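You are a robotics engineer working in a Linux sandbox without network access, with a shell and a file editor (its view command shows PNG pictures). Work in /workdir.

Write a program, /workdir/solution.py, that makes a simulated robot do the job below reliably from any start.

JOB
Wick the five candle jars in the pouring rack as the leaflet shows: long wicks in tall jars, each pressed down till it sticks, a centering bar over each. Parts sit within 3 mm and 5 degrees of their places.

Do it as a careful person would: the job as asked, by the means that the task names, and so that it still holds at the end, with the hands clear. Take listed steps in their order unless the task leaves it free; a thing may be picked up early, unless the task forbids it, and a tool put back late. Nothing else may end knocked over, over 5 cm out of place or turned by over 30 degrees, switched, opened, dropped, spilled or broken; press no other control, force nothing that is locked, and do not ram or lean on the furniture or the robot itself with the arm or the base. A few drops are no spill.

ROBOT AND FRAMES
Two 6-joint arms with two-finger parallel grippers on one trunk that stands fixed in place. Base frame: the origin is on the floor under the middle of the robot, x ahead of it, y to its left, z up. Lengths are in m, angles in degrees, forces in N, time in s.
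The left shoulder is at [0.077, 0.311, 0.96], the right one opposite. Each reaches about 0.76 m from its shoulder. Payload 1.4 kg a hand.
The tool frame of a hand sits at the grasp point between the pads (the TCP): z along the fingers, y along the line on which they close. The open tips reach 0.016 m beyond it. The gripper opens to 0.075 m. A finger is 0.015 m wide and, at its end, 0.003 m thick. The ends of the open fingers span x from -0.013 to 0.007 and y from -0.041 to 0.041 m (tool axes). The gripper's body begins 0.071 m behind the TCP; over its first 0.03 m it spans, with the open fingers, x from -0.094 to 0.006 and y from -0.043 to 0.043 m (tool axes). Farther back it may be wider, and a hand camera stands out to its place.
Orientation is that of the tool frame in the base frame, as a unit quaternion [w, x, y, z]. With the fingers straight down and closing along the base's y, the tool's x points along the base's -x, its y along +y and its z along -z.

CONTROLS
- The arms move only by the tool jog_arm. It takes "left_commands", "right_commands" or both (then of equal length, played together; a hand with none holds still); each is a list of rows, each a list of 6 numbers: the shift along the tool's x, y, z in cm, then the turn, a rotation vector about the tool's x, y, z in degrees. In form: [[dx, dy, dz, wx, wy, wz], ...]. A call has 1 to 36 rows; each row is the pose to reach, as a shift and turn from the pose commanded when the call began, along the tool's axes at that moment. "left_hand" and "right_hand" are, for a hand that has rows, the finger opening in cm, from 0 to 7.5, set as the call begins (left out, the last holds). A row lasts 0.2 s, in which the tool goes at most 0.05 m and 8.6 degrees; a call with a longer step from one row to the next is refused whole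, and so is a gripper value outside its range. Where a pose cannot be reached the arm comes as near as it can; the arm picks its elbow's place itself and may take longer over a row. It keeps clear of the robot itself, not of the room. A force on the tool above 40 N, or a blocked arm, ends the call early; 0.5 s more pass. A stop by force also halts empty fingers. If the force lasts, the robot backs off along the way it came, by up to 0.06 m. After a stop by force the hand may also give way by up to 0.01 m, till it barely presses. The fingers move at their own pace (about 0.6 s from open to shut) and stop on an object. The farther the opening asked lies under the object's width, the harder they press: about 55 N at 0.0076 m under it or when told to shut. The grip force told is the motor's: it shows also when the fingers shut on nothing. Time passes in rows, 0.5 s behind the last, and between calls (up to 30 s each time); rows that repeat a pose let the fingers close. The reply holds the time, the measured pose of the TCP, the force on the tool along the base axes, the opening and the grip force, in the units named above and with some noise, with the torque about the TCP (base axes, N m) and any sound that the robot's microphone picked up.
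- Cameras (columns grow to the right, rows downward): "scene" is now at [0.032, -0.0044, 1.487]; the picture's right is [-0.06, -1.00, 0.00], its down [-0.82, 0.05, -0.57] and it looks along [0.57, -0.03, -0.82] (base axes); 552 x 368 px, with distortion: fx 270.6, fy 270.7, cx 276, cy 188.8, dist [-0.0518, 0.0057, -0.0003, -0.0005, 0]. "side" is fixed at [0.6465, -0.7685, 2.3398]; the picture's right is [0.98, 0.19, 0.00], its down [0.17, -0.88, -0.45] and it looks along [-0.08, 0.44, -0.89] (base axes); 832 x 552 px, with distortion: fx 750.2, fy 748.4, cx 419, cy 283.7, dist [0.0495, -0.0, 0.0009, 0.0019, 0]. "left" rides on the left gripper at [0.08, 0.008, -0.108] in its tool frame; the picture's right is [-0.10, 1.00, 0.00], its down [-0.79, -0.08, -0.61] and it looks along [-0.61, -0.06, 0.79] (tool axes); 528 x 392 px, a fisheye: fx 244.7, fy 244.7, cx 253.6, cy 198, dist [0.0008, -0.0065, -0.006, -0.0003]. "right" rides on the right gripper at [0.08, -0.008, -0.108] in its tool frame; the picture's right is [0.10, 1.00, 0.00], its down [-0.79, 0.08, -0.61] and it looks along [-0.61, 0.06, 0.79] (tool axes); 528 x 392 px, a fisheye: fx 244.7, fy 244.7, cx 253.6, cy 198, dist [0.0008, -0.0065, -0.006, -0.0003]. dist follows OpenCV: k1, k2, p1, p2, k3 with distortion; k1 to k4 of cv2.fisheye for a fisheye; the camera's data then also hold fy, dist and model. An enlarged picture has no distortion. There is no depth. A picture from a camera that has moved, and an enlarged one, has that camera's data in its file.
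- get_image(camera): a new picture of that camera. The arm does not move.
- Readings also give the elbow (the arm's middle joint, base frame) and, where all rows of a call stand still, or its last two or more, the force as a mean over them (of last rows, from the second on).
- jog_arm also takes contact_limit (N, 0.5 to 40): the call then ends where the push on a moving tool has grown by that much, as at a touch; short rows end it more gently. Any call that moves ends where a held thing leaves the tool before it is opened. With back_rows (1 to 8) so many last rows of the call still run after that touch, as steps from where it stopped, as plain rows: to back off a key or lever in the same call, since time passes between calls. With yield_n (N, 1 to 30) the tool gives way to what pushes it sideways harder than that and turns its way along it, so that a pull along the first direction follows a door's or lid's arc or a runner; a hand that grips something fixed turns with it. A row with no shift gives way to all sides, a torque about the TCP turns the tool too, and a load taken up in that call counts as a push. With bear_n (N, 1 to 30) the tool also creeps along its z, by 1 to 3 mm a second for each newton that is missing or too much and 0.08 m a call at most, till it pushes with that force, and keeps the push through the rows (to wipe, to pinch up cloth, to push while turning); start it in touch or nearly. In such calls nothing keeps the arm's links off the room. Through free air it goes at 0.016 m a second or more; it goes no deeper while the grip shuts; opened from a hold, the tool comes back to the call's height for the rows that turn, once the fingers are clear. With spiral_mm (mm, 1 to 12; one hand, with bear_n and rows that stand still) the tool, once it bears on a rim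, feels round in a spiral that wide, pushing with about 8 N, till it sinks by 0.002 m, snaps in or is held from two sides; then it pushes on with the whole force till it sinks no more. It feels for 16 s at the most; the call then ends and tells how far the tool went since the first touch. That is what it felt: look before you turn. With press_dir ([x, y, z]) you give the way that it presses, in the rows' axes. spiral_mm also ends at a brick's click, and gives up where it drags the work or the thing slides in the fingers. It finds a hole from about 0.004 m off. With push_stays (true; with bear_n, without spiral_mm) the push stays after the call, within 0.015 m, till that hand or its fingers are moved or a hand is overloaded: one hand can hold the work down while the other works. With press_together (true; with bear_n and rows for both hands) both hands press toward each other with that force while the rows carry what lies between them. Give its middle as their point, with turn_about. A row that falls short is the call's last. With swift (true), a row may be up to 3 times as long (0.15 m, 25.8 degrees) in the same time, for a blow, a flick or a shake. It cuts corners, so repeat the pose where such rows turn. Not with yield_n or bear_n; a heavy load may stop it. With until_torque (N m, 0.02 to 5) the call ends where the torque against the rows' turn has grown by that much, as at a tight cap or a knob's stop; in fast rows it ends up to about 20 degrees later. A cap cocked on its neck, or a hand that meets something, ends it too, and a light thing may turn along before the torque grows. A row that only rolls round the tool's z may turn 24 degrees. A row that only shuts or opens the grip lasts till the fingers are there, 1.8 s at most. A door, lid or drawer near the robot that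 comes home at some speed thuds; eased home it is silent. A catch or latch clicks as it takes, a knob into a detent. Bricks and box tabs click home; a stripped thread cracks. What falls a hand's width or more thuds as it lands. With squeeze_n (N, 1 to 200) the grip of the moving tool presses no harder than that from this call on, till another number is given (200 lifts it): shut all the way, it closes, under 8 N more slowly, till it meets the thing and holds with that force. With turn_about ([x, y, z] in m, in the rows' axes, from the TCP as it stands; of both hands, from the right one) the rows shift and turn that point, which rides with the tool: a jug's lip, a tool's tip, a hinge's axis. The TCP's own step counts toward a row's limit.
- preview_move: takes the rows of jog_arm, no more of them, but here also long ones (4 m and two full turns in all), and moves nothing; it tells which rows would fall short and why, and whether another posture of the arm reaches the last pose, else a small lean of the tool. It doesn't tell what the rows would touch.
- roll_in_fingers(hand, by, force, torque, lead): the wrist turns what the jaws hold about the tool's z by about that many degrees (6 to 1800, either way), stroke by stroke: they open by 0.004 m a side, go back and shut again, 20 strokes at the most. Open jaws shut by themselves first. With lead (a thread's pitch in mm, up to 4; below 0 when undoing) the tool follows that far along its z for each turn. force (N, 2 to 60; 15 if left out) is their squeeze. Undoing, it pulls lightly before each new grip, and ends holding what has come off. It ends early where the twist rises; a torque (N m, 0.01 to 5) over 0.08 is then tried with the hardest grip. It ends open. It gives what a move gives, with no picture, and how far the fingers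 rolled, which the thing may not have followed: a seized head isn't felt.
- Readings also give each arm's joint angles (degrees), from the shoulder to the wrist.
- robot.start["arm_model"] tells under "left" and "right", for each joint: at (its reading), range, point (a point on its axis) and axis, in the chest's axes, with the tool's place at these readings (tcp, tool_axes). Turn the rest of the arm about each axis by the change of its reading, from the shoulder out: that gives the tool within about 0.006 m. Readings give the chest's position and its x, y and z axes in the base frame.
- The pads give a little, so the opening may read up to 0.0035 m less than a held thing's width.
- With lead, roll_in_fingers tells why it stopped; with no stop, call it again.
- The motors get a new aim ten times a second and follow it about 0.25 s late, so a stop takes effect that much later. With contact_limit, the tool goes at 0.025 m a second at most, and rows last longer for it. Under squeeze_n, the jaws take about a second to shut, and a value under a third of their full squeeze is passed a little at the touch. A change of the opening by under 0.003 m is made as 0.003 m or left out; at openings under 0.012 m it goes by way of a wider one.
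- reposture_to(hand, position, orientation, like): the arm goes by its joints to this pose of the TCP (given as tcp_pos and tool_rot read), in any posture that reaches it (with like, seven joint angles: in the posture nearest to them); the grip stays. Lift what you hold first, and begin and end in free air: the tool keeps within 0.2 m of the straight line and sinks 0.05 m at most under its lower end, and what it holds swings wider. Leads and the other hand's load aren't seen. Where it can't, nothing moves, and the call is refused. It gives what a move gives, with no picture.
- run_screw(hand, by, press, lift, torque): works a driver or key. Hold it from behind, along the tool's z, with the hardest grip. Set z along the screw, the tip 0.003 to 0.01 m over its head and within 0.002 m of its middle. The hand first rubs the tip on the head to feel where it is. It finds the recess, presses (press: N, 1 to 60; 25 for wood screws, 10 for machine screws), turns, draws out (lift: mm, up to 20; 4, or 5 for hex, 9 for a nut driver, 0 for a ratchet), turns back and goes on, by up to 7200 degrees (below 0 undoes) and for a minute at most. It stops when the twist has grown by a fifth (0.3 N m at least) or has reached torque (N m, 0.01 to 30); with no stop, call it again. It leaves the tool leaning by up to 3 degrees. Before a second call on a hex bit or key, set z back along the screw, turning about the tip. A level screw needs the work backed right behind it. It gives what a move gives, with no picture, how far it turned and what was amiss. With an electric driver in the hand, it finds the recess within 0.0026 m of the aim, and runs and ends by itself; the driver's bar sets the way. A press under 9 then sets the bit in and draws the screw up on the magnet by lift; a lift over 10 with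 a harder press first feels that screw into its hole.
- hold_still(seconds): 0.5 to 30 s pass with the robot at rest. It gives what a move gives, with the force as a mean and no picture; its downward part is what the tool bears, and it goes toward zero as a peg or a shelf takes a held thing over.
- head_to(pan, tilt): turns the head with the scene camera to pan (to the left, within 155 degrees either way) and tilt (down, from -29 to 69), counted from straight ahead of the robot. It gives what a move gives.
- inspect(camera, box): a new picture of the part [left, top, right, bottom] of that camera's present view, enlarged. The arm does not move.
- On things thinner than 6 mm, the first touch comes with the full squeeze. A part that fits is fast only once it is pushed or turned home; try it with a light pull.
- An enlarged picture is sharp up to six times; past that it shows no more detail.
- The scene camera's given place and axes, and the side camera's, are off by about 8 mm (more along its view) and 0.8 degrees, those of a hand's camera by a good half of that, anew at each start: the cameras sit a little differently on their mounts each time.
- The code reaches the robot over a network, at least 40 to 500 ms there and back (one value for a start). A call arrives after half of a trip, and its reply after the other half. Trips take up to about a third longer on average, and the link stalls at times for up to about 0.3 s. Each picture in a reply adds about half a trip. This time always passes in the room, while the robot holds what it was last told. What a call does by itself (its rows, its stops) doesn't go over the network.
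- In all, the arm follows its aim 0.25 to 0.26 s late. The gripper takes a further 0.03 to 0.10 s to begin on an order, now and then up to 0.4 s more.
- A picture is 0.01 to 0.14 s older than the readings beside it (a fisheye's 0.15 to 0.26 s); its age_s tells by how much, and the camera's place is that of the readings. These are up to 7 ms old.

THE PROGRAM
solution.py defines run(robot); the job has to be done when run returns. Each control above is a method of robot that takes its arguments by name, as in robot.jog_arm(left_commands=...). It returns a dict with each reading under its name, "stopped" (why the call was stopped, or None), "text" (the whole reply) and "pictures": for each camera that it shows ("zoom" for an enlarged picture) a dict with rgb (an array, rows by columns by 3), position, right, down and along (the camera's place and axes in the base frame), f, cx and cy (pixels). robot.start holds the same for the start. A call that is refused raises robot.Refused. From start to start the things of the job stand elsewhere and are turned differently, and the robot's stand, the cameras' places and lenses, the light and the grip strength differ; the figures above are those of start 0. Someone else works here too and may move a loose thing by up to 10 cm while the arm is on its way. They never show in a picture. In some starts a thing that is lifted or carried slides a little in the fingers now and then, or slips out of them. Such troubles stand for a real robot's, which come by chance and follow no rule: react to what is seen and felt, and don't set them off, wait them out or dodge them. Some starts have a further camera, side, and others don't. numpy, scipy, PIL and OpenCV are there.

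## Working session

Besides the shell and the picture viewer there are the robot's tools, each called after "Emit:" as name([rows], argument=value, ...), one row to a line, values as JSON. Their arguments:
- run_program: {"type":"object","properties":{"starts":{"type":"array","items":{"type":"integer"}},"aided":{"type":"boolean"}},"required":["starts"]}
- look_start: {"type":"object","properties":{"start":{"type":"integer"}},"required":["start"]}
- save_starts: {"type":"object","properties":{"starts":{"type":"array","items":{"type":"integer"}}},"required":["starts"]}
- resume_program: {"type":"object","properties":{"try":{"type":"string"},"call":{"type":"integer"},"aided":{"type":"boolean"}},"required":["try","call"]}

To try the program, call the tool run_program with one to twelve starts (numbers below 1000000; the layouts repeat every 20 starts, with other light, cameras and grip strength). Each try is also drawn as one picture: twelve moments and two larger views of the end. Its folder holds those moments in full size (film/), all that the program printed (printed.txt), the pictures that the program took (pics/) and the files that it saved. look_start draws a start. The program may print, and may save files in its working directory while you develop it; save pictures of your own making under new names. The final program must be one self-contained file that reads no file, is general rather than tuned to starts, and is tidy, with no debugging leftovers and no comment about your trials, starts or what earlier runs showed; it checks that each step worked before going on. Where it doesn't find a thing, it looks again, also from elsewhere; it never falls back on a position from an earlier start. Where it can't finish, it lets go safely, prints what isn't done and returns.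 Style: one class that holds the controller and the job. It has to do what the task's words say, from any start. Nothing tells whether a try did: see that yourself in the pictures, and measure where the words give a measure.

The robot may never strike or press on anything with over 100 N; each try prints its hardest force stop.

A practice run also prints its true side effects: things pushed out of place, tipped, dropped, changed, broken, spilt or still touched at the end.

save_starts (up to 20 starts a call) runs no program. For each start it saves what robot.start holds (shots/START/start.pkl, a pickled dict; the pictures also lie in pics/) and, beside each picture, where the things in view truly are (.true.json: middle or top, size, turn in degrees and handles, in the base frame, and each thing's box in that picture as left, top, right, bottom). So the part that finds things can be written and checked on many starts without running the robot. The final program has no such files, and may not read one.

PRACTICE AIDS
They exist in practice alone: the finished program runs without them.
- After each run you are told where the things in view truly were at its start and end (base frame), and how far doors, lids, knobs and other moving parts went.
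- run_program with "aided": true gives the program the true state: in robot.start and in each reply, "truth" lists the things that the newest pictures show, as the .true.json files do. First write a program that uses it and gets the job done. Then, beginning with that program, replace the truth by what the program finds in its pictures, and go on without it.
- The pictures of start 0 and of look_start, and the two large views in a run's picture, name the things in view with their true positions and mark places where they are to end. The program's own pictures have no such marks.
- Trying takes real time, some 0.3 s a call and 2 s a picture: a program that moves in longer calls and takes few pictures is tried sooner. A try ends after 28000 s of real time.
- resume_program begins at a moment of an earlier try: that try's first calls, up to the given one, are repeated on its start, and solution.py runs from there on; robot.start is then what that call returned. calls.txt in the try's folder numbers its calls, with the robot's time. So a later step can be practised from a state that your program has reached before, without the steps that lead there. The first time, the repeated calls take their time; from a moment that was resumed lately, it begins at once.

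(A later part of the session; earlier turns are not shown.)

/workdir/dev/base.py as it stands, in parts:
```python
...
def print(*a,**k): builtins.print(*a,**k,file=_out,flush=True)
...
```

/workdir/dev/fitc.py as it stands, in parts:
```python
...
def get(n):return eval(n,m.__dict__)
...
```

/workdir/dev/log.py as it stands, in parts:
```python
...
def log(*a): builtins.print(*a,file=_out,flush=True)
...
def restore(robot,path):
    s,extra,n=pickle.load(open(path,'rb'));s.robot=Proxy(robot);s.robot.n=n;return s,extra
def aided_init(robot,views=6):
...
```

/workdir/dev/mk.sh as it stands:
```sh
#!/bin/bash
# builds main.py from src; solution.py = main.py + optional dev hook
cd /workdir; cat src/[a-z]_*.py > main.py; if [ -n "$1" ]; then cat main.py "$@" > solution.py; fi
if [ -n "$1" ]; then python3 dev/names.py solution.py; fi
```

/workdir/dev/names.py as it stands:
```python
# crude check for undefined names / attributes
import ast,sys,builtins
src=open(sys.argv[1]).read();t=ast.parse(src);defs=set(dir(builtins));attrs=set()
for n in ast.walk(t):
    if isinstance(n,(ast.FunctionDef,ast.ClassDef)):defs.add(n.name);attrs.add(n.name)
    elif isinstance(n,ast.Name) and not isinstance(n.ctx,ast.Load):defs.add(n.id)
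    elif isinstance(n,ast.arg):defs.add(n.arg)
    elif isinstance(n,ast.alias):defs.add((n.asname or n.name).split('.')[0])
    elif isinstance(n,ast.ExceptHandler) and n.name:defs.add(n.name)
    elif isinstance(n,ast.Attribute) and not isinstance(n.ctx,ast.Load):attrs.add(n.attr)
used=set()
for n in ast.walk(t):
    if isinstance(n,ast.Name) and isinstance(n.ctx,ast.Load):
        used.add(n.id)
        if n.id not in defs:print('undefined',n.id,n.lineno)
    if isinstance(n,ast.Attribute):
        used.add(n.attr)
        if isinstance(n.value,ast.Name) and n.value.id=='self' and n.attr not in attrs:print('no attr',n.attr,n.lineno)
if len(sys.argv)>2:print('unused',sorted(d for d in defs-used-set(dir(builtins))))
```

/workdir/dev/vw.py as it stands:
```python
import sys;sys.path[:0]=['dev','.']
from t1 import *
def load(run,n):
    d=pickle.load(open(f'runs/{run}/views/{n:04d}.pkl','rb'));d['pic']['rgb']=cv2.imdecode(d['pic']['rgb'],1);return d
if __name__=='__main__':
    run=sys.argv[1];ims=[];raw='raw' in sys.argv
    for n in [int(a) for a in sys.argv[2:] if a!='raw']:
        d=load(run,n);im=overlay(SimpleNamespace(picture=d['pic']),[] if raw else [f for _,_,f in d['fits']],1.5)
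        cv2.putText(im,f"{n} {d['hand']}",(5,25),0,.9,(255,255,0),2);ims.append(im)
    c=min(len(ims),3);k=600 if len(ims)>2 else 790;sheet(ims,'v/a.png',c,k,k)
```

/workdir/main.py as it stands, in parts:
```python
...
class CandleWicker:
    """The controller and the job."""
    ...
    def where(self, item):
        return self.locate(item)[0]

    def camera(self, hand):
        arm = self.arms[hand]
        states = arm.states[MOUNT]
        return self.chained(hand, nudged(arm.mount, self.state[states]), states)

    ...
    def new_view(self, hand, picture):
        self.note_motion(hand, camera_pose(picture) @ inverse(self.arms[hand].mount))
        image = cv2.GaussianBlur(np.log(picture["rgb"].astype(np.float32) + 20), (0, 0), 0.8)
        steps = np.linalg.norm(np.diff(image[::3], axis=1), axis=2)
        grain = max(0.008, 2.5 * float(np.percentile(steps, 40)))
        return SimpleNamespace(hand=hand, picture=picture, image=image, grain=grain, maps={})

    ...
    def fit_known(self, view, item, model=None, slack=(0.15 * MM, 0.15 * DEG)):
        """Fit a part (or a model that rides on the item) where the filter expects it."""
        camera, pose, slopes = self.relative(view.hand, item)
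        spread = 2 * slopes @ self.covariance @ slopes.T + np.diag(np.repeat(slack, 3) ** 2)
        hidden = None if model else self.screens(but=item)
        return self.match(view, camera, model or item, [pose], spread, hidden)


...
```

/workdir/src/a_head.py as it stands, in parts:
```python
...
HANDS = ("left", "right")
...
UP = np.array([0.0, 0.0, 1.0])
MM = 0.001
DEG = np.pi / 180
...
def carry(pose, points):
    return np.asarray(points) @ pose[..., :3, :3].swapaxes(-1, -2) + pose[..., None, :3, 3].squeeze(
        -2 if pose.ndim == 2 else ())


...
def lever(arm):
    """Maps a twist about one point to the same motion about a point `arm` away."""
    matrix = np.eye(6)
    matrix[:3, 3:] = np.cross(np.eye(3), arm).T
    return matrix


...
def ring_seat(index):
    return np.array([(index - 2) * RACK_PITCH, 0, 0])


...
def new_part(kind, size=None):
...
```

Emit:
run_program(starts=[11,0,13], aided=true)

```text
start 11: the program ran to its end; ended at 88 s after 38 calls; force stops 0; side effects: none; picture: runs/010_start11/film.png
truly, at the start (base frame, m): pouring rack middle [0.491, 0.02, 0.761], turned -99.0 degrees; short candle jar middle [0.518, 0.383, 0.775], turned 70.0 degrees; centering bar middle [0.533, -0.237, 0.757], turned -43.0 degrees; tall candle jar middle [0.356, 0.317, 0.783], turned -90.0 degrees; centering bar middle [0.435, -0.27, 0.757], turned -90.0 degrees; short candle jar middle [0.49, 0.265, 0.775], turned -90.0 degrees; centering bar middle [0.374, -0.28, 0.757], turned -135.0 degrees; tall candle jar middle [0.247, 0.176, 0.783], turned -141.0 degrees; centering bar middle [0.274, -0.282, 0.756], turned -147.0 degrees; short candle jar middle [0.294, 0.381, 0.774], turned -90.0 degrees; centering bar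 middle [0.354, -0.199, 0.757], turned -81.0 degrees; short wick middle [0.305, 0.17, 0.787], turned -90.0 degrees; long wick middle [0.305, 0.005, 0.796], turned -90.0 degrees; short wick middle [0.305, 0.115, 0.787], turned -90.0 degrees; long wick middle [0.305, -0.05, 0.796], turned -90.0 degrees; short wick middle [0.305, 0.06, 0.787], turned -90.0 degrees
truly, at the end (base frame, m): pouring rack middle [0.491, 0.02, 0.761], turned -99.0 degrees; short candle jar middle [0.518, 0.383, 0.775], turned 70.0 degrees; centering bar middle [0.533, -0.237, 0.757], turned -43.0 degrees; tall candle jar middle [0.356, 0.317, 0.783], turned -90.0 degrees; centering bar middle [0.435, -0.27, 0.757], turned -90.0 degrees; short candle jar middle [0.49, 0.265, 0.775], turned -90.0 degrees; centering bar middle [0.374, -0.28, 0.757], turned -135.0 degrees; tall candle jar middle [0.247, 0.176, 0.783], turned -141.0 degrees; centering bar middle [0.274, -0.282, 0.756], turned -147.0 degrees; short candle jar middle [0.294, 0.381, 0.774], turned -90.0 degrees; centering bar middle [0.354, -0.199, 0.757], turned -81.0 degrees; short wick middle [0.305, 0.17, 0.787], turned -90.0 degrees; long wick middle [0.305, 0.005, 0.796], turned -90.0 degrees; short wick middle [0.305, 0.115, 0.787], turned -90.0 degrees; long wick middle [0.305, -0.05, 0.796], turned -90.0 degrees; short wick middle [0.305, 0.06, 0.787], turned -90.0 degrees

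start 0: the program ran to its end; ended at 73 s after 35 calls; force stops 0; side effects: none; picture: runs/010_start0/film.png
truly, at the start (base frame, m): pouring rack middle [0.555, -0.067, 0.76], turned -112.0 degrees; short candle jar middle [0.535, 0.378, 0.763], turned -145.0 degrees; centering bar middle [0.591, -0.361, 0.757], turned 127.0 degrees; tall candle jar middle [0.681, 0.294, 0.779], turned -68.0 degrees; centering bar middle [0.361, -0.279, 0.756], turned 24.0 degrees; short candle jar middle [0.456, 0.196, 0.774], turned -131.0 degrees; centering bar middle [0.472, -0.382, 0.757], turned 162.0 degrees; tall candle jar middle [0.305, 0.158, 0.779], turned 50.0 degrees; centering bar middle [0.352, -0.355, 0.756], turned 142.0 degrees; short candle jar middle [0.568, 0.291, 0.774], turned -165.0 degrees; centering bar middle [0.339, 0.077, 0.756], turned -110.0 degrees; short wick middle [0.405, 0.12, 0.787], turned -90.0 degrees; long wick middle [0.405, -0.045, 0.796], turned -90.0 degrees; short wick middle [0.405, 0.065, 0.787], turned -90.0 degrees; long wick middle [0.405, -0.1, 0.796], turned -90.0 degrees; short wick middle [0.405, 0.01, 0.787], turned -90.0 degrees
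truly, at the end (base frame, m): pouring rack middle [0.555, -0.067, 0.76], turned -112.0 degrees; short candle jar middle [0.535, 0.378, 0.763], turned -145.0 degrees; centering bar middle [0.591, -0.361, 0.757], turned 127.0 degrees; tall candle jar middle [0.681, 0.294, 0.779], turned -68.0 degrees; centering bar middle [0.361, -0.279, 0.756], turned 24.0 degrees; short candle jar middle [0.456, 0.196, 0.774], turned -131.0 degrees; centering bar middle [0.472, -0.382, 0.757], turned 162.0 degrees; tall candle jar middle [0.305, 0.158, 0.779], turned 50.0 degrees; centering bar middle [0.352, -0.355, 0.756], turned 142.0 degrees; short candle jar middle [0.568, 0.291, 0.774], turned -165.0 degrees; centering bar middle [0.339, 0.077, 0.756], turned -110.0 degrees; short wick middle [0.405, 0.12, 0.787], turned -90.0 degrees; long wick middle [0.405, -0.045, 0.796], turned -90.0 degrees; short wick middle [0.405, 0.065, 0.787], turned -90.0 degrees; long wick middle [0.405, -0.1, 0.796], turned -90.0 degrees; short wick middle [0.405, 0.01, 0.787], turned -90.0 degrees

start 13: the program ran to its end; ended at 90 s after 37 calls; force stops 0; side effects: none; picture: runs/010_start13/film.png
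truly, at the start (base frame, m): pouring rack middle [0.445, 0.02, 0.76], turned -90.0 degrees; short candle jar middle [0.395, 0.391, 0.774], turned 93.0 degrees; centering bar middle [0.483, -0.255, 0.757], turned -99.0 degrees; tall candle jar middle [0.283, 0.449, 0.772], turned -90.0 degrees; centering bar middle [0.381, -0.322, 0.757], turned 20.0 degrees; short candle jar middle [0.415, 0.284, 0.774], turned -25.0 degrees; centering bar middle [0.373, -0.223, 0.757], turned 146.0 degrees; tall candle jar middle [0.239, 0.136, 0.783], turned 87.0 degrees; centering bar middle [0.292, -0.331, 0.756], turned 24.0 degrees; short candle jar middle [0.503, 0.426, 0.769], turned 88.0 degrees; centering bar middle [0.221, -0.27, 0.753], turned -66.0 degrees; short wick middle [0.305, 0.17, 0.787], turned -90.0 degrees; long wick middle [0.305, 0.005, 0.796], turned -90.0 degrees; short wick middle [0.305, 0.115, 0.787], turned -90.0 degrees; long wick middle [0.305, -0.05, 0.796], turned -90.0 degrees; short wick middle [0.305, 0.06, 0.787], turned -90.0 degrees
truly, at the end (base frame, m): pouring rack middle [0.445, 0.02, 0.76], turned -90.0 degrees; short candle jar middle [0.395, 0.391, 0.774], turned 93.0 degrees; centering bar middle [0.483, -0.255, 0.757], turned -99.0 degrees; tall candle jar middle [0.283, 0.449, 0.772], turned -90.0 degrees; centering bar middle [0.381, -0.322, 0.757], turned 20.0 degrees; short candle jar middle [0.415, 0.284, 0.774], turned -25.0 degrees; centering bar middle [0.373, -0.223, 0.757], turned 146.0 degrees; tall candle jar middle [0.239, 0.136, 0.783], turned 87.0 degrees; centering bar middle [0.292, -0.331, 0.756], turned 24.0 degrees; short candle jar middle [0.503, 0.426, 0.769], turned 88.0 degrees; centering bar middle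 [0.221, -0.27, 0.753], turned -66.0 degrees; short wick middle [0.305, 0.17, 0.787], turned -90.0 degrees; long wick middle [0.305, 0.005, 0.796], turned -90.0 degrees; short wick middle [0.305, 0.115, 0.787], turned -90.0 degrees; long wick middle [0.305, -0.05, 0.796], turned -90.0 degrees; short wick middle [0.305, 0.06, 0.787], turned -90.0 degrees
```

```bash
cd /workdir && grep -B1 -A12 Traceback runs/010_start11/out.txt | cut -c1-160 | tail -8
```

```text
    pickle.dump((s,extra,r.n),open(f'ck_{tag}.pkl','wb'));s.robot=r;s.reply=rep;log('CHECKPOINT',tag,'call',r.n)
    ~~~~~~~~~~~^^^^^^^^^^^^^^^^^^^^^^^^^^^^^^^^^^^^^^^^^^
_pickle.PicklingError: Can't pickle <class '<run_path>.CandleWicker'>: import of module '<run_path>' failed

left [ 0.08 -0.35  0.53  3.42  1.96  1.83  1.99 -1.99  5.54  5.21] [12.99 -4.34 -4.6 ] [ 0.11 -0.59 -0.02] [ 0.87  1.08 -0.32] [ 0.35 -1.71 -3.14 -0.17 -0.21 -0
right [-0.1  -0.89  0.87  3.04 -0.63  1.81  2.16 -2.05  5.29  6.31] [13.71 -0.59 -3.94] [-0.12 -0.38 -0.01] [ 0.7  -0.73  0.28] [-0.32  1.85  1.55  0.1   0.02  
rack (490.3 20.1 750.0) t0.3 y-99.0
short jar (518.0 383.0 750.0) t0.0 y70.0
```

```bash
cd /workdir && python3 - <<'E'
s=open('dev/log.py').read()
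s=s.replace("pickle.dump((s,extra,r.n)","pickle.dump((s.__dict__,extra,r.n)").replace("    s,extra,n=pickle.load(open(path,'rb'));","    d,extra,n=pickle.load(open(path,'rb'));s=CandleWicker.__new__(CandleWicker);s.__dict__.update(d);")
open('dev/log.py','w').write(s)
E
dev/mk.sh dev/log.py dev/h1.py
```

```text
(no output)
```

Emit:
run_program(starts=[11,0], aided=true)

```text
start 11: the program ran to its end; ended at 605 s after 491 calls; force stops 0; side effects: none; picture: runs/011_start11/film.png
truly, at the start (base frame, m): pouring rack middle [0.491, 0.02, 0.761], turned -99.0 degrees; short candle jar middle [0.518, 0.383, 0.775], turned 70.0 degrees; centering bar middle [0.533, -0.237, 0.757], turned -43.0 degrees; tall candle jar middle [0.356, 0.317, 0.783], turned -90.0 degrees; centering bar middle [0.435, -0.27, 0.757], turned -90.0 degrees; short candle jar middle [0.49, 0.265, 0.775], turned -90.0 degrees; centering bar middle [0.374, -0.28, 0.757], turned -135.0 degrees; tall candle jar middle [0.247, 0.176, 0.783], turned -141.0 degrees; centering bar middle [0.274, -0.282, 0.756], turned -147.0 degrees; short candle jar middle [0.294, 0.381, 0.774], turned -90.0 degrees; centering bar middle [0.354, -0.199, 0.757], turned -81.0 degrees; short wick middle [0.305, 0.17, 0.787], turned -90.0 degrees; long wick middle [0.305, 0.005, 0.796], turned -90.0 degrees; short wick middle [0.305, 0.115, 0.787], turned -90.0 degrees; long wick middle [0.305, -0.05, 0.796], turned -90.0 degrees; short wick middle [0.305, 0.06, 0.787], turned -90.0 degrees
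truly, at the end (base frame, m): pouring rack middle [0.491, 0.02, 0.761], turned -99.0 degrees; short candle jar middle [0.49, 0.02, 0.783], turned -176.0 degrees; centering bar middle [0.533, -0.237, 0.757], turned -43.0 degrees; tall candle jar middle [0.503, 0.097, 0.792], turned -113.0 degrees; centering bar middle [0.49, 0.02, 0.808], turned -8.0 degrees; short candle jar middle [0.49, 0.265, 0.775], turned -90.0 degrees; centering bar middle [0.496, 0.08, 0.826], turned -27.0 degrees; tall candle jar middle [0.247, 0.176, 0.783], turned -141.0 degrees; centering bar middle [0.274, -0.282, 0.756], turned -147.0 degrees; short candle jar middle [0.294, 0.381, 0.774], turned -90.0 degrees; centering bar middle [0.354, -0.199, 0.757], turned -81.0 degrees; short wick middle [0.49, 0.02, 0.801], turned 22.0 degrees; long wick middle [0.503, 0.097, 0.81], turned 94.0 degrees; short wick middle [0.305, 0.115, 0.787], turned -90.0 degrees; long wick middle [0.305, -0.05, 0.796], turned -90.0 degrees; short wick middle [0.305, 0.06, 0.787], turned -90.0 degrees

start 0: the program ran to its end; ended at 78 s after 38 calls; force stops 0; side effects: none; picture: runs/011_start0/film.png
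truly, at the start (base frame, m): pouring rack middle [0.555, -0.067, 0.76], turned -112.0 degrees; short candle jar middle [0.535, 0.378, 0.763], turned -145.0 degrees; centering bar middle [0.591, -0.361, 0.757], turned 127.0 degrees; tall candle jar middle [0.681, 0.294, 0.779], turned -68.0 degrees; centering bar middle [0.361, -0.279, 0.756], turned 24.0 degrees; short candle jar middle [0.456, 0.196, 0.774], turned -131.0 degrees; centering bar middle [0.472, -0.382, 0.757], turned 162.0 degrees; tall candle jar middle [0.305, 0.158, 0.779], turned 50.0 degrees; centering bar middle [0.352, -0.355, 0.756], turned 142.0 degrees; short candle jar middle [0.568, 0.291, 0.774], turned -165.0 degrees; centering bar middle [0.339, 0.077, 0.756], turned -110.0 degrees; short wick middle [0.405, 0.12, 0.787], turned -90.0 degrees; long wick middle [0.405, -0.045, 0.796], turned -90.0 degrees; short wick middle [0.405, 0.065, 0.787], turned -90.0 degrees; long wick middle [0.405, -0.1, 0.796], turned -90.0 degrees; short wick middle [0.405, 0.01, 0.787], turned -90.0 degrees
truly, at the end (base frame, m): pouring rack middle [0.555, -0.067, 0.76], turned -112.0 degrees; short candle jar middle [0.535, 0.378, 0.763], turned -145.0 degrees; centering bar middle [0.591, -0.361, 0.757], turned 127.0 degrees; tall candle jar middle [0.681, 0.294, 0.779], turned -68.0 degrees; centering bar middle [0.361, -0.279, 0.756], turned 24.0 degrees; short candle jar middle [0.491, 0.108, 0.774], turned -133.0 degrees; centering bar middle [0.472, -0.382, 0.757], turned 162.0 degrees; tall candle jar middle [0.305, 0.158, 0.779], turned 50.0 degrees; centering bar middle [0.352, -0.355, 0.756], turned 142.0 degrees; short candle jar middle [0.568, 0.291, 0.774], turned -165.0 degrees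; centering bar middle [0.339, 0.077, 0.756], turned -110.0 degrees; short wick middle [0.405, 0.12, 0.787], turned -90.0 degrees; long wick middle [0.405, -0.045, 0.796], turned -90.0 degrees; short wick middle [0.405, 0.065, 0.787], turned -90.0 degrees; long wick middle [0.405, -0.1, 0.796], turned -90.0 degrees; short wick middle [0.405, 0.01, 0.787], turned -90.0 degrees
```

```bash
cd /workdir; f=runs/011_start11/out.txt; grep -nE "=====|CHECK|move|PRESS|TRUTH|Trouble" $f | sed -E "s/'name': //; s/'centre': //; s/'foot_top_z': //" | cut -c1-150
```

```text
65:CHECKPOINT jar call 38
66:===== jar 2
67:move left 0.28603555547485726 0.05 False (518.6 379.4 788.3) t175.0 y-80.0 lean -4.999999999999987
209:   TRUTH {'short candle jar', [0.49, 0.02, 0.783], 'yaw': -173.0, 'tilt': 0, [0.758, 0.807]}
210:===== jar 1
211:move left 3.441922343690398e-06 0.05 False (356.0 321.0 806.0) t180.0 y90.0 lean 7.016709298534876e-15
356:   TRUTH {'tall candle jar', [0.503, 0.097, 0.792], 'yaw': -115.0, 'tilt': 0, [0.758, 0.825]}
357:CHECKPOINT wick call 165
358:===== wick 2
359:move left 0.1735955087519821 0.003 False (302.6 171.4 818.6) t170.0 y150.0 lean -9.99999999999998
512: PRESS 3
523:   TRUTH {'short candle jar', [0.49, 0.02, 0.783], 'yaw': -174.0, 'tilt': 0, [0.758, 0.807]}
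524:   TRUTH {'short wick', [0.491, 0.021, 0.802], 'yaw': 23.0, 'tilt': 2, [0.764, 0.839]}
537:   TRUTH {'short candle jar', [0.49, 0.02, 0.783], 'yaw': -174.0, 'tilt': 0, [0.758, 0.807]}
538:   TRUTH {'short wick', [0.491, 0.02, 0.804], 'yaw': 24.0, 'tilt': 1, [0.767, 0.841]}
541: PRESS 6
552:   TRUTH {'short candle jar', [0.49, 0.02, 0.783], 'yaw': -174.0, 'tilt': 0, [0.758, 0.807]}
553:   TRUTH {'short wick', [0.491, 0.021, 0.802], 'yaw': 24.0, 'tilt': 1, [0.764, 0.839]}
566:   TRUTH {'short candle jar', [0.49, 0.02, 0.783], 'yaw': -174.0, 'tilt': 0, [0.758, 0.807]}
567:   TRUTH {'short wick', [0.491, 0.02, 0.803], 'yaw': 24.0, 'tilt': 1, [0.766, 0.84]}
570: PRESS 10
581:   TRUTH {'short candle jar', [0.49, 0.02, 0.782], 'yaw': -174.0, 'tilt': 0, [0.758, 0.807]}
582:   TRUTH {'short wick', [0.491, 0.02, 0.802], 'yaw': 24.0, 'tilt': 0, [0.764, 0.839]}
595:   TRUTH {'short candle jar', [0.49, 0.02, 0.783], 'yaw': -174.0, 'tilt': 0, [0.758, 0.807]}
596:   TRUTH {'short wick', [0.49, 0.02, 0.803], 'yaw': 25.0, 'tilt': 0, [0.766, 0.84]}
599: PRESS 15
611:   TRUTH {'short candle jar', [0.49, 0.02, 0.782], 'yaw': -174.0, 'tilt': 0, [0.758, 0.807]}
612:   TRUTH {'short wick', [0.49, 0.02, 0.801], 'yaw': 24.0, 'tilt': 0, [0.763, 0.838]}
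625:   TRUTH {'short candle jar', [0.49, 0.02, 0.783], 'yaw': -174.0, 'tilt': 0, [0.759, 0.807]}
626:   TRUTH {'short wick', [0.49, 0.02, 0.801], 'yaw': 24.0, 'tilt': 0, [0.764, 0.838]}
643:   TRUTH {'short candle jar', [0.49, 0.02, 0.783], 'yaw': -174.0, 'tilt': 0, [0.758, 0.807]}
644:   TRUTH {'short wick', [0.49, 0.02, 0.801], 'yaw': 24.0, 'tilt': 0, [0.764, 0.838]}
645:===== wick 1
646:move left 0.16108061695879983 0.003 False (305.0 7.7 836.6) t170.0 y90.0 lean -9.99999999999998
789: PRESS 3
800:   TRUTH {'tall candle jar', [0.503, 0.097, 0.792], 'yaw': -115.0, 'tilt': 0, [0.758, 0.825]}
801:   TRUTH {'long wick', [0.503, 0.097, 0.811], 'yaw': 82.0, 'tilt': 0, [0.765, 0.857]}
814:   TRUTH {'tall candle jar', [0.503, 0.097, 0.792], 'yaw': -115.0, 'tilt': 0, [0.758, 0.825]}
815:   TRUTH {'long wick', [0.504, 0.095, 0.814], 'yaw': 82.0, 'tilt': 1, [0.767, 0.86]}
818: PRESS 6
829:   TRUTH {'tall candle jar', [0.504, 0.097, 0.792], 'yaw': -116.0, 'tilt': 0, [0.758, 0.825]}
830:   TRUTH {'long wick', [0.503, 0.097, 0.811], 'yaw': 92.0, 'tilt': 1, [0.765, 0.857]}
843:   TRUTH {'tall candle jar', [0.504, 0.097, 0.792], 'yaw': -116.0, 'tilt': 0, [0.758, 0.825]}
844:   TRUTH {'long wick', [0.504, 0.096, 0.813], 'yaw': 92.0, 'tilt': 1, [0.767, 0.86]}
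847: PRESS 10
858:   TRUTH {'tall candle jar', [0.504, 0.097, 0.792], 'yaw': -116.0, 'tilt': 0, [0.758, 0.825]}
859:   TRUTH {'long wick', [0.503, 0.097, 0.811], 'yaw': 95.0, 'tilt': 1, [0.765, 0.857]}
872:   TRUTH {'tall candle jar', [0.504, 0.097, 0.792], 'yaw': -116.0, 'tilt': 0, [0.758, 0.825]}
873:   TRUTH {'long wick', [0.502, 0.095, 0.815], 'yaw': 93.0, 'tilt': 1, [0.769, 0.861]}
876: PRESS 15
888:   TRUTH {'tall candle jar', [0.503, 0.097, 0.792], 'yaw': -115.0, 'tilt': 0, [0.758, 0.825]}
889:   TRUTH {'long wick', [0.503, 0.096, 0.81], 'yaw': 92.0, 'tilt': 1, [0.763, 0.856]}
902:   TRUTH {'tall candle jar', [0.504, 0.097, 0.795], 'yaw': -114.0, 'tilt': 1, [0.762, 0.829]}
903:   TRUTH {'long wick', [0.504, 0.097, 0.813], 'yaw': 92.0, 'tilt': 1, [0.767, 0.859]}
920:   TRUTH {'tall candle jar', [0.502, 0.097, 0.792], 'yaw': -114.0, 'tilt': 0, [0.758, 0.825]}
921:   TRUTH {'long wick', [0.502, 0.097, 0.81], 'yaw': 93.0, 'tilt': 0, [0.764, 0.856]}
922:CHECKPOINT bar call 350
923:===== bar 2
924:move right 1.2043420824274373 0.066 False (428.7 -270.0 769.8) t155.0 y180.0 lean 25.000000000000004
1120:   TRUTH {'short candle jar', [0.49, 0.02, 0.783], 'yaw': -176.0, 'tilt': 0, [0.758, 0.807]}
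1121:   TRUTH {'centering bar', [0.49, 0.02, 0.808], 'yaw': -8.0, 'tilt': 0, [0.801, 0.815]}
1122:   TRUTH {'short wick', [0.49, 0.02, 0.801], 'yaw': 22.0, 'tilt': 0, [0.764, 0.838]}
1123:===== bar 1
1124:move right 2.1331965070133627 0.066 False (367.7 -273.7 767.8) t140.0 y135.0 lean 40.000000000000014
1338:   TRUTH {'tall candle jar', [0.503, 0.097, 0.792], 'yaw': -113.0, 'tilt': 0, [0.758, 0.825]}
1339:   TRUTH {'centering bar', [0.496, 0.08, 0.826], 'yaw': -27.0, 'tilt': 0, [0.819, 0.833]}
1340:   TRUTH {'long wick', [0.503, 0.097, 0.81], 'yaw': 94.0, 'tilt': 0, [0.764, 0.856]}
```

```bash
cd /workdir && f=runs/011_start11/out.txt; sed -n '1124,1340p' $f | grep -E "bar:|err|insert|release|wick:|view" | sed -E 's/ +/ /g; s/grain.*//; s/centering //; s/ now / /; s/True //' | awk '/view/{printf "\n%s%s",$2,substr($3,1,1);next}{printf " |%s",$0}' | cut -c1-330 | head -32
```

```text
178r | bar: q0.85/s3/v1.00 d (-0.9 -1.4 0.1) (0.0 0.1 -0.1) (373.1 -281.4 750.1) t0.1 y-135.1 | err (1.2 1.0 1.4) (-0.0 -0.3 -0.0) push trim (0.0 0.0 0.0) | err (0.1 1.0 0.4) (-0.0 -0.3 -0.0) push trim (-1.0 -0.8 0.0)
179r | bar: q0.84/s1/v1.00 d (-0.0 0.1 0.0) (0.0 0.1 -0.1) (373.1 -281.3 750.1) t0.2 y-135.1 | err (1.4 0.2 0.4) (0.0 -0.7 0.1) push trim (-1.0 -0.8 0.0) | err (-1.3 -0.4 -0.1) (-0.2 0.0 0.1) push trim (-1.7 -0.9 0.0) | err (-1.3 -0.4 -0.1) (-0.2 0.0 0.1) push trim (-1.0 -0.7 0.0) | err (-1.3 -1.1 0.0) (-0.1 0.1 0.1) push trim (
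180r | bar: q0.87/s1/v1.00 d (0.0 0.1 0.0) (-0.1 0.0 -0.1) (373.1 -281.2 750.2) t0.2 y-135.3 | err (-0.4 -0.3 -0.1) (0.0 0.1 0.2) push trim (0.6 0.4 0.0) | err (-2.1 -0.8 -3.0) (-0.1 0.5 -0.0) push trim (0.6 0.4 0.0)
181r | bar: q0.84/s1/v0.86 d (1.0 -0.3 -0.1) (0.0 -0.4 0.4) (372.0 -282.3 772.4) t0.5 y-134.8 | insert right bar 1 [990s]
182r | tall wick: q0.84/s6/v0.33 d (1.8 0.4 -1.3) (-1.0 2.4 8.3) (503.1 97.4 762.8) t0.2 y89.0 | bar: q0.79/s1/v0.85 d (0.0 0.3 -0.1) (0.1 0.0 0.0) (498.6 93.1 868.1) t0.3 y-9.5 | err (-1.4 -2.0 1.2) (0.0 -0.0 -0.1) push trim (0.0 0.0 0.0) | err (1.1 0.5 2.1) (0.3 -0.1 -0.1) push trim (1.1 1.6 0.0)
183r | tall wick: q0.77/s0/v0.33 d (0.1 0.0 0.0) (0.0 -0.0 0.0) (503.1 97.4 762.8) t0.2 y88.8 | bar: q0.82/s2/v0.85 d (0.1 0.3 -0.1) (0.0 -0.0 0.0) (504.4 97.8 859.6) t0.3 y-9.5
184l | tall wick: q0.74/s1/v0.30 q0.82/s1/v0.30 d (0.0 0.0 -0.1) (-0.0 -0.0 1.2) (503.0 97.5 762.8) t0.2 y90.0 | bar: q0.58/s25/v0.77 q0.75/s2/v0.74 d (0.9 -2.9 -0.0) (1.4 0.6 -1.9) (505.3 94.8 859.6) t1.7 y-11.3 | err (-0.1 0.9 1.3) (0.3 0.0 -0.2) push trim (1.1 1.6 0.0) | err (1.4 0.9 0.8) (0.2 -0.1 -0.2) push trim (1.2 1.1 -0
185r | tall wick: q0.75/s0/v0.27 q0.90/s2/v0.27 d (-0.5 -2.8 2.0) (1.7 0.0 -0.0) (502.5 94.6 764.8) t1.6 y90.9 | bar: q0.70/s22/v0.86 q0.81/s2/v0.85 d (-0.8 3.2 -0.2) (-1.1 -0.9 0.7) (502.7 101.4 853.4) t1.6 y-8.6
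186l | tall wick: None q0.56/s0/v0.17 d (0.0 0.0 0.0) (0.0 0.0 0.0) (502.5 94.6 764.8) t1.6 y91.3 | bar: q0.43/s10/v0.77 q0.73/s2/v0.74 d (-0.6 -3.5 0.1) (0.7 1.6 -1.2) (502.0 97.8 853.5) t1.2 y-9.7 | err (-1.9 1.4 -3.7) (-0.6 0.2 -0.0) push trim (-1.0 0.9 2.7) | err (-0.4 0.2 -2.4) (-0.1 0.1 0.3) push trim (0.5 -0.2 5.3) | err 
187r | tall wick: None q0.88/s1/v0.19 d (0.0 0.0 0.0) (0.0 0.0 0.0) (502.5 94.6 764.8) t1.6 y91.1 | bar: q0.65/s39/v0.88 q0.82/s3/v0.84 d (0.4 3.6 -0.2) (-0.6 -1.1 2.7) (496.9 91.9 850.2) t2.0 y-6.4
188l | tall wick: None q0.30/s1/v0.19 d (0.0 0.0 0.0) (0.0 0.0 0.0) (502.5 94.6 764.8) t1.6 y91.5 | bar: q0.67/s20/v0.77 q0.72/s3/v0.76 d (-0.2 -2.5 0.8) (-0.0 -0.2 -1.0) (496.6 89.4 851.0) t1.9 y-7.4 | err (-0.6 0.9 4.4) (0.1 -0.5 0.2) push 0.0 trim (1.3 -0.6 7.9) | err (-4.1 -2.7 -1.8) (-1.0 0.7 0.0) push 2.0 trim (1.6 -0.9 7.
189r | tall wick: None q0.85/s1/v0.19 d (0.0 0.0 0.0) (0.0 0.0 0.0) (502.5 94.6 764.7) t1.6 y91.5 | bar: q0.78/s2/v0.86 d (0.0 0.0 -0.0) (-0.2 0.0 0.0) (497.7 89.0 850.1) t2.0 y-9.3
190l | tall wick: None q0.49/s1/v0.19 d (0.0 0.0 0.0) (0.0 0.0 0.0) (502.4 94.6 764.7) t1.6 y91.7 | bar: q0.65/s5/v0.77 q0.72/s2/v0.76 d (-0.0 -0.1 -0.1) (0.1 0.0 -0.0) (497.7 89.0 850.0) t1.9 y-9.3 | err (-0.7 -0.5 4.2) (-0.1 0.1 0.2) push 0.0 trim (1.6 -0.9 7.9) | err (-3.1 -2.9 -2.3) (-1.0 0.9 0.0) push 2.0 trim (1.8 -0.7 7.9
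191r | tall wick: None q0.88/s0/v0.17 d (0.0 0.0 0.0) (0.0 0.0 0.0) (502.4 94.6 764.7) t1.6 y91.5 | bar: q0.76/s1/v0.88 d (0.0 0.0 0.0) (-0.1 -0.0 0.0) (498.8 88.8 846.2) t2.1 y-9.3
192l | tall wick: None q0.79/s5/v0.25 d (0.0 0.0 0.0) (0.0 0.0 0.0) (502.4 94.6 764.7) t1.6 y91.6 | bar: q0.66/s7/v0.77 q0.69/s1/v0.75 d (0.0 -0.4 0.2) (0.1 0.1 0.0) (498.8 88.5 846.4) t2.0 y-9.3 | err (0.1 -0.3 4.7) (-0.1 0.0 -0.0) push 0.0 trim (1.8 -0.7 7.9) | err (-2.9 -4.3 -2.1) (-1.1 1.1 -0.2) push 2.0 trim (1.8 -0.6 7.9)
193r | tall wick: None q0.86/s1/v0.21 d (0.0 0.0 0.0) (0.0 0.0 0.0) (502.4 94.6 764.7) t1.6 y91.5 | bar: q0.74/s2/v0.86 q0.83/s1/v0.81 d (-0.0 -0.0 -0.0) (-0.1 -0.0 0.0) (498.7 88.0 837.4) t2.2 y-9.5
194l | tall wick: q0.77/s5/v0.29 d (0.3 2.7 -2.0) (-1.9 0.3 -2.8) (502.7 97.3 762.7) t0.5 y88.8 | bar: q0.63/s6/v0.68 q0.68/s1/v0.67 d (0.1 -0.3 0.2) (0.1 0.1 -0.1) (498.8 87.7 837.6) t2.2 y-9.5 | err (1.9 -1.5 11.2) (0.4 -0.3 -0.2) push 0.0 trim (1.8 -0.6 7.9) | err (-2.6 -6.8 -2.6) (-1.5 1.1 -0.5) push 2.0 trim (1.0 -0.1 7.9)
195r | tall wick: None q0.85/s1/v0.23 d (0.0 0.0 0.0) (0.0 0.0 0.0) (502.7 97.3 762.7) t0.5 y89.1 | bar: q0.73/s2/v0.86 q0.81/s1/v0.82 d (0.0 -0.0 -0.0) (-0.1 -0.0 0.0) (501.4 89.1 834.5) t2.6 y-9.8
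196l | tall wick: q0.86/s1/v0.27 d (0.0 -0.0 -0.0) (-0.1 0.0 -0.7) (502.8 97.3 762.6) t0.6 y88.4 | bar: q0.60/s9/v0.67 q0.69/s1/v0.66 d (-0.1 -0.6 0.2) (0.1 -0.0 -0.1) (501.3 88.1 835.0) t2.5 y-10.0 | err (2.5 -1.5 9.6) (-0.1 -0.3 -0.3) push 0.0 trim (1.0 -0.1 7.9) | err (-4.0 -6.7 -4.3) (-1.6 1.3 -0.5) push 2.0 trim (0.0 0.6 7.
197r | tall wick: None q0.86/s1/v0.21 d (0.0 0.0 0.0) (0.0 0.0 0.0) (502.8 97.3 762.6) t0.6 y88.2 | bar: q0.77/s1/v0.87 d (-0.0 -0.0 -0.0) (-0.1 -0.0 0.0) (498.3 90.3 827.5) t2.8 y-9.8
198l | tall wick: q0.83/s4/v0.26 d (0.0 0.0 0.1) (-0.1 0.0 0.0) (502.8 97.3 762.7) t0.7 y88.5 | bar: q0.58/s6/v0.70 q0.69/s0/v0.67 d (-0.3 0.1 0.3) (2.0 -0.1 -0.6) (498.0 90.5 827.8) t1.7 y-10.4 | err (-0.0 -1.4 10.1) (0.0 0.2 -0.2) push 0.0 trim (0.0 0.6 7.9) | err (-5.3 -6.3 -3.6) (-1.3 1.6 -0.2) push 2.0 trim (0.0 1.1 7.9)
199r | tall wick: None q0.81/s1/v0.23 d (0.0 0.0 0.0) (0.0 0.0 0.0) (502.8 97.4 762.7) t0.7 y88.5 | bar: q0.77/s17/v0.85 q0.82/s1/v0.82 d (0.4 -0.5 -0.1) (-1.6 0.1 0.3) (497.7 90.1 824.6) t3.9 y-9.3
200l | tall wick: q0.88/s0/v0.26 d (0.0 -0.0 0.0) (-0.0 0.0 0.0) (502.8 97.4 762.7) t0.7 y88.6 | bar: q0.61/s5/v0.68 q0.71/s0/v0.69 d (-0.1 -0.1 0.0) (0.3 -0.0 -0.0) (497.7 90.0 824.6) t3.6 y-9.3 | err (1.4 -1.7 4.8) (-0.5 -0.5 -0.2) push 2.0 trim (0.0 1.1 7.9)
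201r | tall wick: None q0.27/s4/v0.19 d (0.0 0.0 0.0) (0.0 0.0 0.0) (502.8 97.4 762.7) t0.8 y88.5 | bar: q0.76/s4/v0.82 d (0.0 -0.1 0.0) (-0.3 0.0 0.0) (504.6 95.6 823.3) t1.2 y-9.3
202l | tall wick: None q0.15/s1/v0.17 d (0.0 0.0 0.0) (0.0 0.0 0.0) (502.8 97.4 762.7) t0.8 y88.5 | bar: q0.54/s5/v0.58 q0.57/s1/v0.60 d (0.3 0.0 0.6) (0.2 -0.0 -0.0) (504.8 95.6 823.9) t1.0 y-9.3 | err (-1.1 -2.1 2.2) (-0.6 0.2 -0.0) push 0.2 trim (0.0 1.1 7.9) | release right [1121s] | err (1.3 2.2 10.5) (0.3 -0.6 0.2) push tr
203r | tall wick: None q0.70/s7/v0.19 d (0.0 0.0 0.0) (0.0 0.0 0.0) (502.8 97.4 762.7) t0.8 y88.6 | bar: False q0.33/s4/v0.95 q0.37/s7/v0.93 d (0.0 0.0 0.0) (0.0 0.0 0.0) (502.3 95.7 826.0) t0.9 y-9.3
204l | tall wick: None q0.78/s20/v0.19 d (0.0 0.0 0.0) (0.0 0.0 0.0) (502.7 97.3 762.7) t0.8 y88.4 | bar: False q0.28/s3/v0.94 q0.32/s16/v0.85 d (0.0 0.0 0.0) (0.0 0.0 0.0) (502.2 95.4 825.8) t1.0 y-9.3
```

```bash
cd /workdir && export OMP_NUM_THREADS=1 && python3 dev/vw.py 011_start11 183 184 185 186 158 159; f=runs/011_start11/out.txt; sed -n '1124,1340p' $f | grep -E "rack:|jar:|view" | sed -E 's/ +/ /g; s/grain.*//; s/ now / /; s/True //' | awk '/view/{printf "\n%s%s",$2,substr($3,1,1);next}{printf " |%s",$0}' | cut -c1-250 | sed -n 6,11p
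```

```text
182r | rack: q0.65/s5/v0.07 q0.69/s0/v0.07 d (0.1 0.1 -0.1) (-0.1 -0.0 -0.0) (490.5 20.5 750.4) t0.4 y-99.4 | tall jar: q0.67/s4/v0.81 q0.69/s0/v0.82 d (-0.1 0.1 0.1) (-0.0 -0.0 -0.5) (502.9 96.7 758.2) t0.5 y-114.6
183r | rack: q0.68/s3/v0.07 q0.68/s1/v0.07 d (0.0 0.0 0.0) (-0.0 -0.0 0.0) (490.9 20.4 750.1) t0.4 y-99.4 | tall jar: q0.73/s2/v0.83 q0.74/s0/v0.82 d (0.0 0.0 0.0) (-0.0 -0.0 -1.1) (502.9 96.7 758.2) t0.5 y-111.0
184l | rack: q0.73/s2/v0.26 q0.73/s0/v0.26 d (-0.1 0.0 -0.0) (0.0 -0.0 0.0) (490.8 20.3 750.0) t0.4 y-99.4 | tall jar: q0.65/s26/v0.80 q0.76/s1/v0.80 d (-1.7 1.9 -0.3) (0.8 0.9 0.0) (501.0 98.6 757.9) t1.2 y-110.1
185r | rack: q0.59/s5/v0.08 q0.65/s0/v0.09 d (0.1 0.0 0.0) (-0.0 0.0 0.0) (490.9 20.3 750.1) t0.4 y-99.3 | tall jar: q0.64/s17/v0.82 q0.69/s1/v0.83 d (1.6 -0.8 -0.4) (-0.5 -0.4 -10.9) (502.5 97.8 757.6) t0.7 y-120.3
186l | rack: q0.76/s1/v0.24 d (-0.0 -0.0 0.0) (0.0 -0.0 0.0) (490.9 20.2 750.1) t0.4 y-99.3 | tall jar: q0.74/s4/v0.80 q0.79/s1/v0.80 d (-0.1 0.0 -0.1) (0.1 0.1 -0.1) (502.4 97.9 757.6) t0.8 y-120.0
187r | rack: q0.48/s14/v0.07 q0.65/s1/v0.08 d (1.0 -1.2 0.7) (-0.8 0.1 -0.3) (491.9 19.0 750.9) t1.2 y-99.6 | tall jar: q0.61/s10/v0.82 q0.70/s1/v0.82 d (0.1 -0.0 -0.0) (0.0 -0.0 0.3) (502.5 97.8 757.6) t0.8 y-119.5
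```

View /workdir/v/a.png

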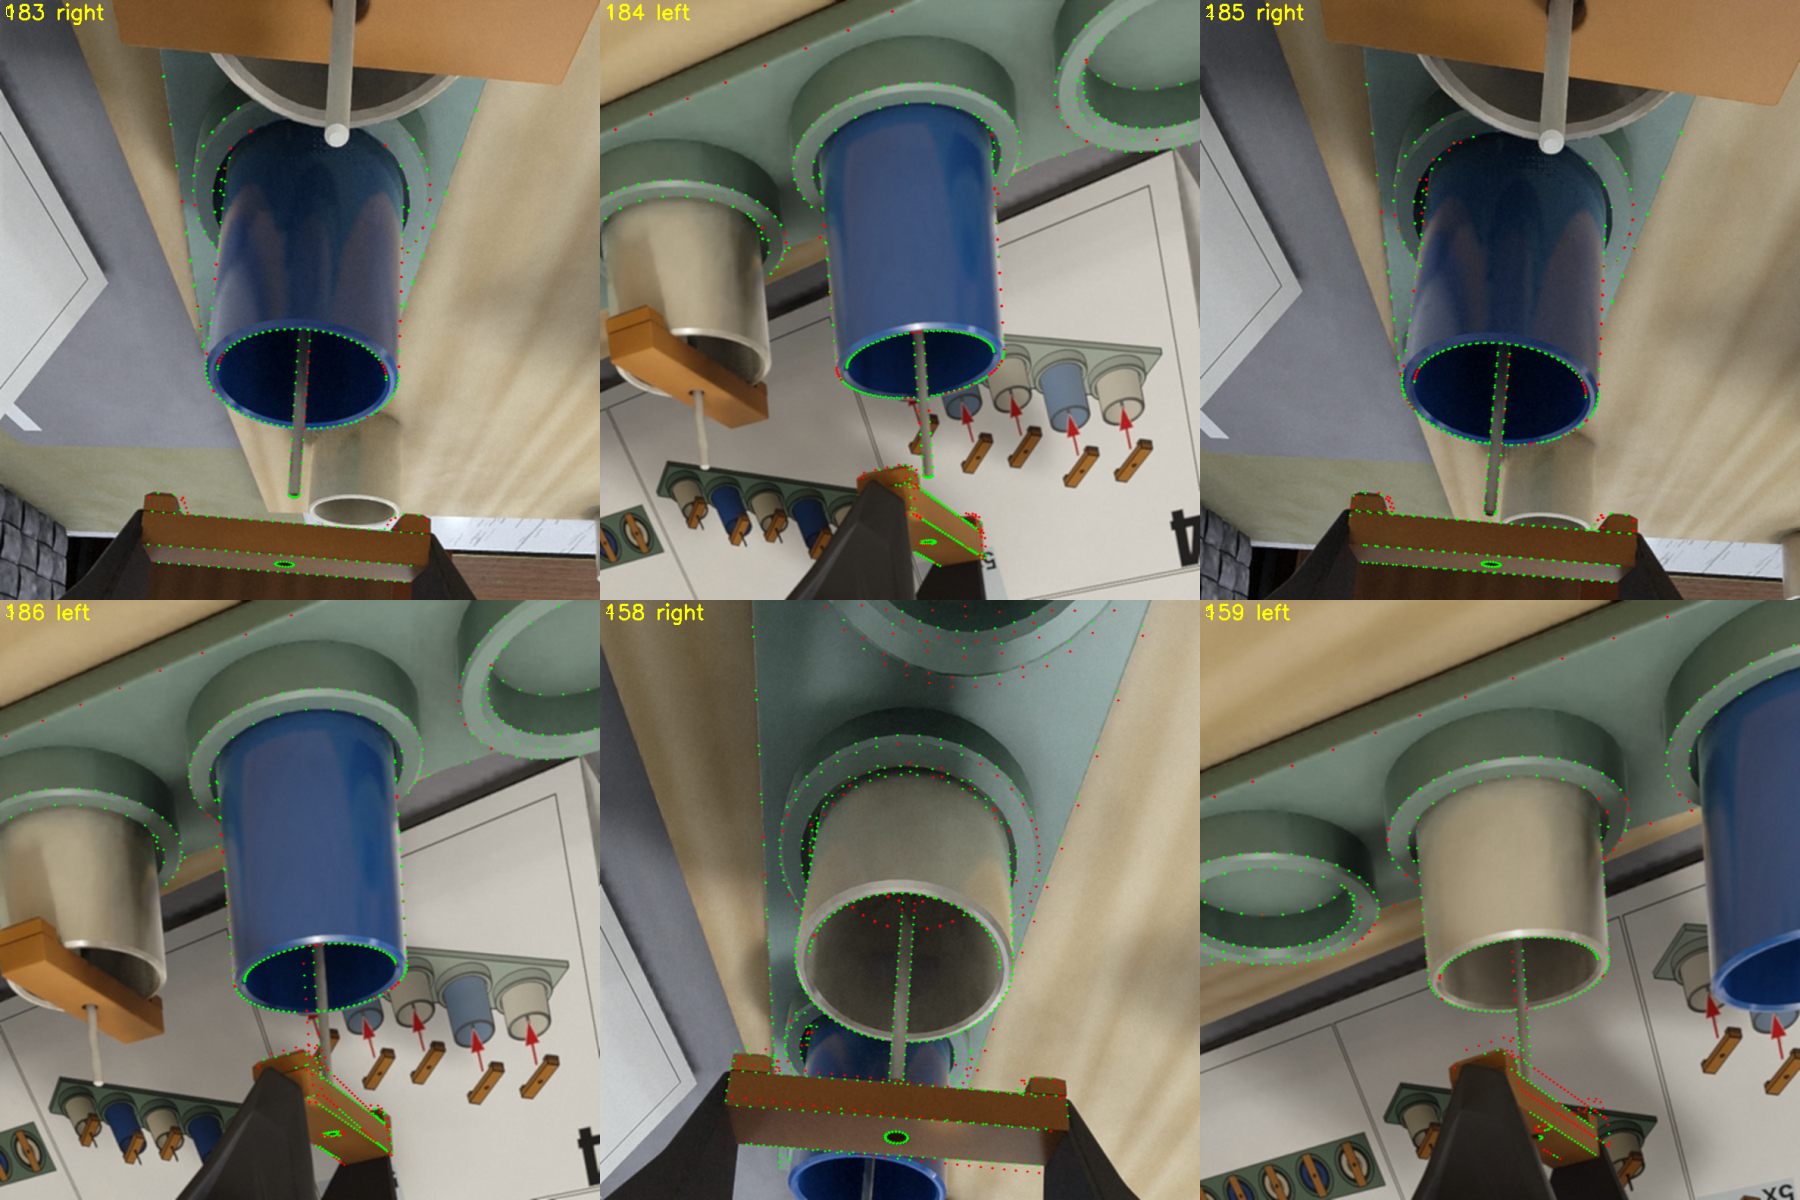

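```bash
cd /workdir && export OMP_NUM_THREADS=1 && cat >> dev/vw.py <<'E'
import copy
_cache={}
def rebuild(run,n):
    st=pickle.load(open(f'runs/{run}/start.pkl','rb'));d=load(run,n)
    w=CandleWicker(SimpleNamespace(start=st));sn=d['snap'];w.state=sn['state'];w.covariance=sn['cov'].astype(float)
    for k,sz,pose,par,sts in sn['parts']:
        if (k,sz) not in _cache:_cache[k,sz]=new_part(k,sz)
        p=copy.copy(_cache[k,sz]);p.pose,p.parent,p.states=pose,par,sts;w.parts.append(p)
        if k in('rack','board'):setattr(w,k,p)
    for h in HANDS:w.arms[h].reading,w.arms[h].opening=sn['arms'][h]
    return w,w.new_view(d['hand'],d['pic']),d
E
cat > dev/t9.py <<'E'
from vw import *
np.set_printoptions(precision=1)
run=sys.argv[1]
for n in map(int,sys.argv[2:]):
    w,v,d=rebuild(run,n);print(n,d['hand'],'age',d['pic'].get('age_s'),'cam',w.camera(v.hand)[0][:3,3]*1000);F={}
    for k,sz,f in d['fits']:
        p=min([p for p in w.parts if p.kind==k],key=lambda p:np.linalg.norm(w.where(p)[:3,3]-f.pose[:3,3]))
        if k in F:continue
        g=w.fit_known(v,p,slack=(3*MM,3*DEG));F[k]=g;top=carry(g.pose,UP*p.height) if k!='rack' else carry(g.pose,ring_seat(1)+UP*.02)
        J=lever(top-g.pose[:3,3])[:3];C=J@np.linalg.inv(g.weights.T@g.weights+np.diag(np.repeat([.01,.1],3)**-2.))@J.T
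        print('  ',k,f'q{g.quality:.2f}','top',top*1000,'sd',np.sqrt(np.diag(C))*1000,'axis',g.pose[:2,2]/DEG)
E
python3 dev/t9.py 011_start11 182 183 184 185 186; python3 dev/fitc.py bar "BAR_HALF[0],BAR_HALF[1],BAR_UNDERSIDE,BAR_HOLE" 011_start11 | tail -3
```

```text
182 right age 0.22 cam [479.5 -44.5 917.2]
   rack q0.65 top [503.1  97.5 768.4] sd [0.  0.2 0.2] axis [0.3 1.1]
   jar q0.69 top [502.5  97.8 822.7] sd [0.1 0.2 0.2] axis [0.2 0.5]
   wick q0.84 top [501.5  91.6 856.5] sd [0.5 3.2 1.4] axis [-0.2 -1.4]
   bar q0.81 top [498.2  94.8 879.5] sd [0.2 0.6 0.2] axis [ 0.5 -0.1]
183 right age 0.238 cam [486.3 -40.2 910.2]
   rack q0.68 top [503.8  97.5 770.1] sd [0.  0.2 0.2] axis [0.3 1.4]
   jar q0.71 top [503.3  97.8 824.5] sd [0.1 0.2 0.1] axis [0.2 0.4]
   wick q0.90 top [502.6  92.2 857.7] sd [0.4 3.  1.1] axis [-0.1 -1.1]
   bar q0.82 top [504.9  99.4 872.8] sd [0.1 0.5 0.1] axis [-0.3 -0.1]
184 left age 0.199 cam [225.9 253.5 951. ]
   rack q0.73 top [503.5  97.5 769.5] sd [0.4 0.2 0.3] axis [0.1 0. ]
   jar q0.76 top [502.1  98.2 823.7] sd [0.5 0.3 0.2] axis [ 1.1 -0.5]
   wick q0.82 top [498.7 100.2 855.9] sd [5.5 3.1 1.8] axis [-1.8  1. ]
   bar q0.73 top [505.4  94.3 872.2] sd [1.6 0.9 0.5] axis [ 1.2 -1.3]
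185 right age 0.248 cam [488.5 -37.1 907.3]
   rack q0.63 top [503.5  96.4 769.2] sd [0.  0.2 0.2] axis [0.5 1.3]
   jar q0.69 top [503.1  96.8 823.6] sd [0.1 0.2 0.1] axis [0.3 0.5]
   wick q0.87 top [502.6  91.9 856.6] sd [0.3 2.7 1. ] axis [ 0.1 -1.4]
   bar q0.81 top [502.2 101.1 866.2] sd [0.1 0.7 0.2] axis [-0.5  1.6]
186 left age 0.206 cam [225.5 253.8 951.1]
   rack q0.77 top [503.3  97.3 770. ] sd [0.4 0.2 0.3] axis [0.3 0.2]
   jar q0.78 top [501.7  98.4 824.2] sd [0.4 0.3 0.2] axis [ 1.2 -0.4]
   wick q0.81 top [491.8 104.  855.4] sd [ 5.3  3.  10. ] axis [-4.5  2.6]
   bar q0.74 top [502.6  97.5 866.3] sd [1.6 0.9 0.5] axis [1.  0.5]
6 q0.844 BAR_HALF[0]=33.56 BAR_HALF[1]=8.12 BAR_UNDERSIDE=4.96 BAR_HOLE=2.32
sd [0.05 0.03 0.02 0.02]
support {0: (0.94, 16), 1: (0.95, 18), 2: (0.87, 8), 3: (0.93, 24), 4: (0.8, 0), 6: (0.71, 1), 7: (0.59, 1), 8: (0.76, 0), 9: (0.58, 0), 10: (0.55, 0), 11: (0.71, 0), 12: (0.75, 1), 13: (0.65, 0), 14: (0.78, 0), 15: (0.36, 1), 16: (0.22, 1), 17: (0.58, 0), 18: (0.38, 1), 19: (0.7, 0), 20: (0.78, 1), 21: (0.6, 0), 22: (0.37, 1), 24: (0.44, 1), 25: (0.71, 0), 26: (0.24, 0), 27: (0.46, 0), 28: (0.86, 15)}
```

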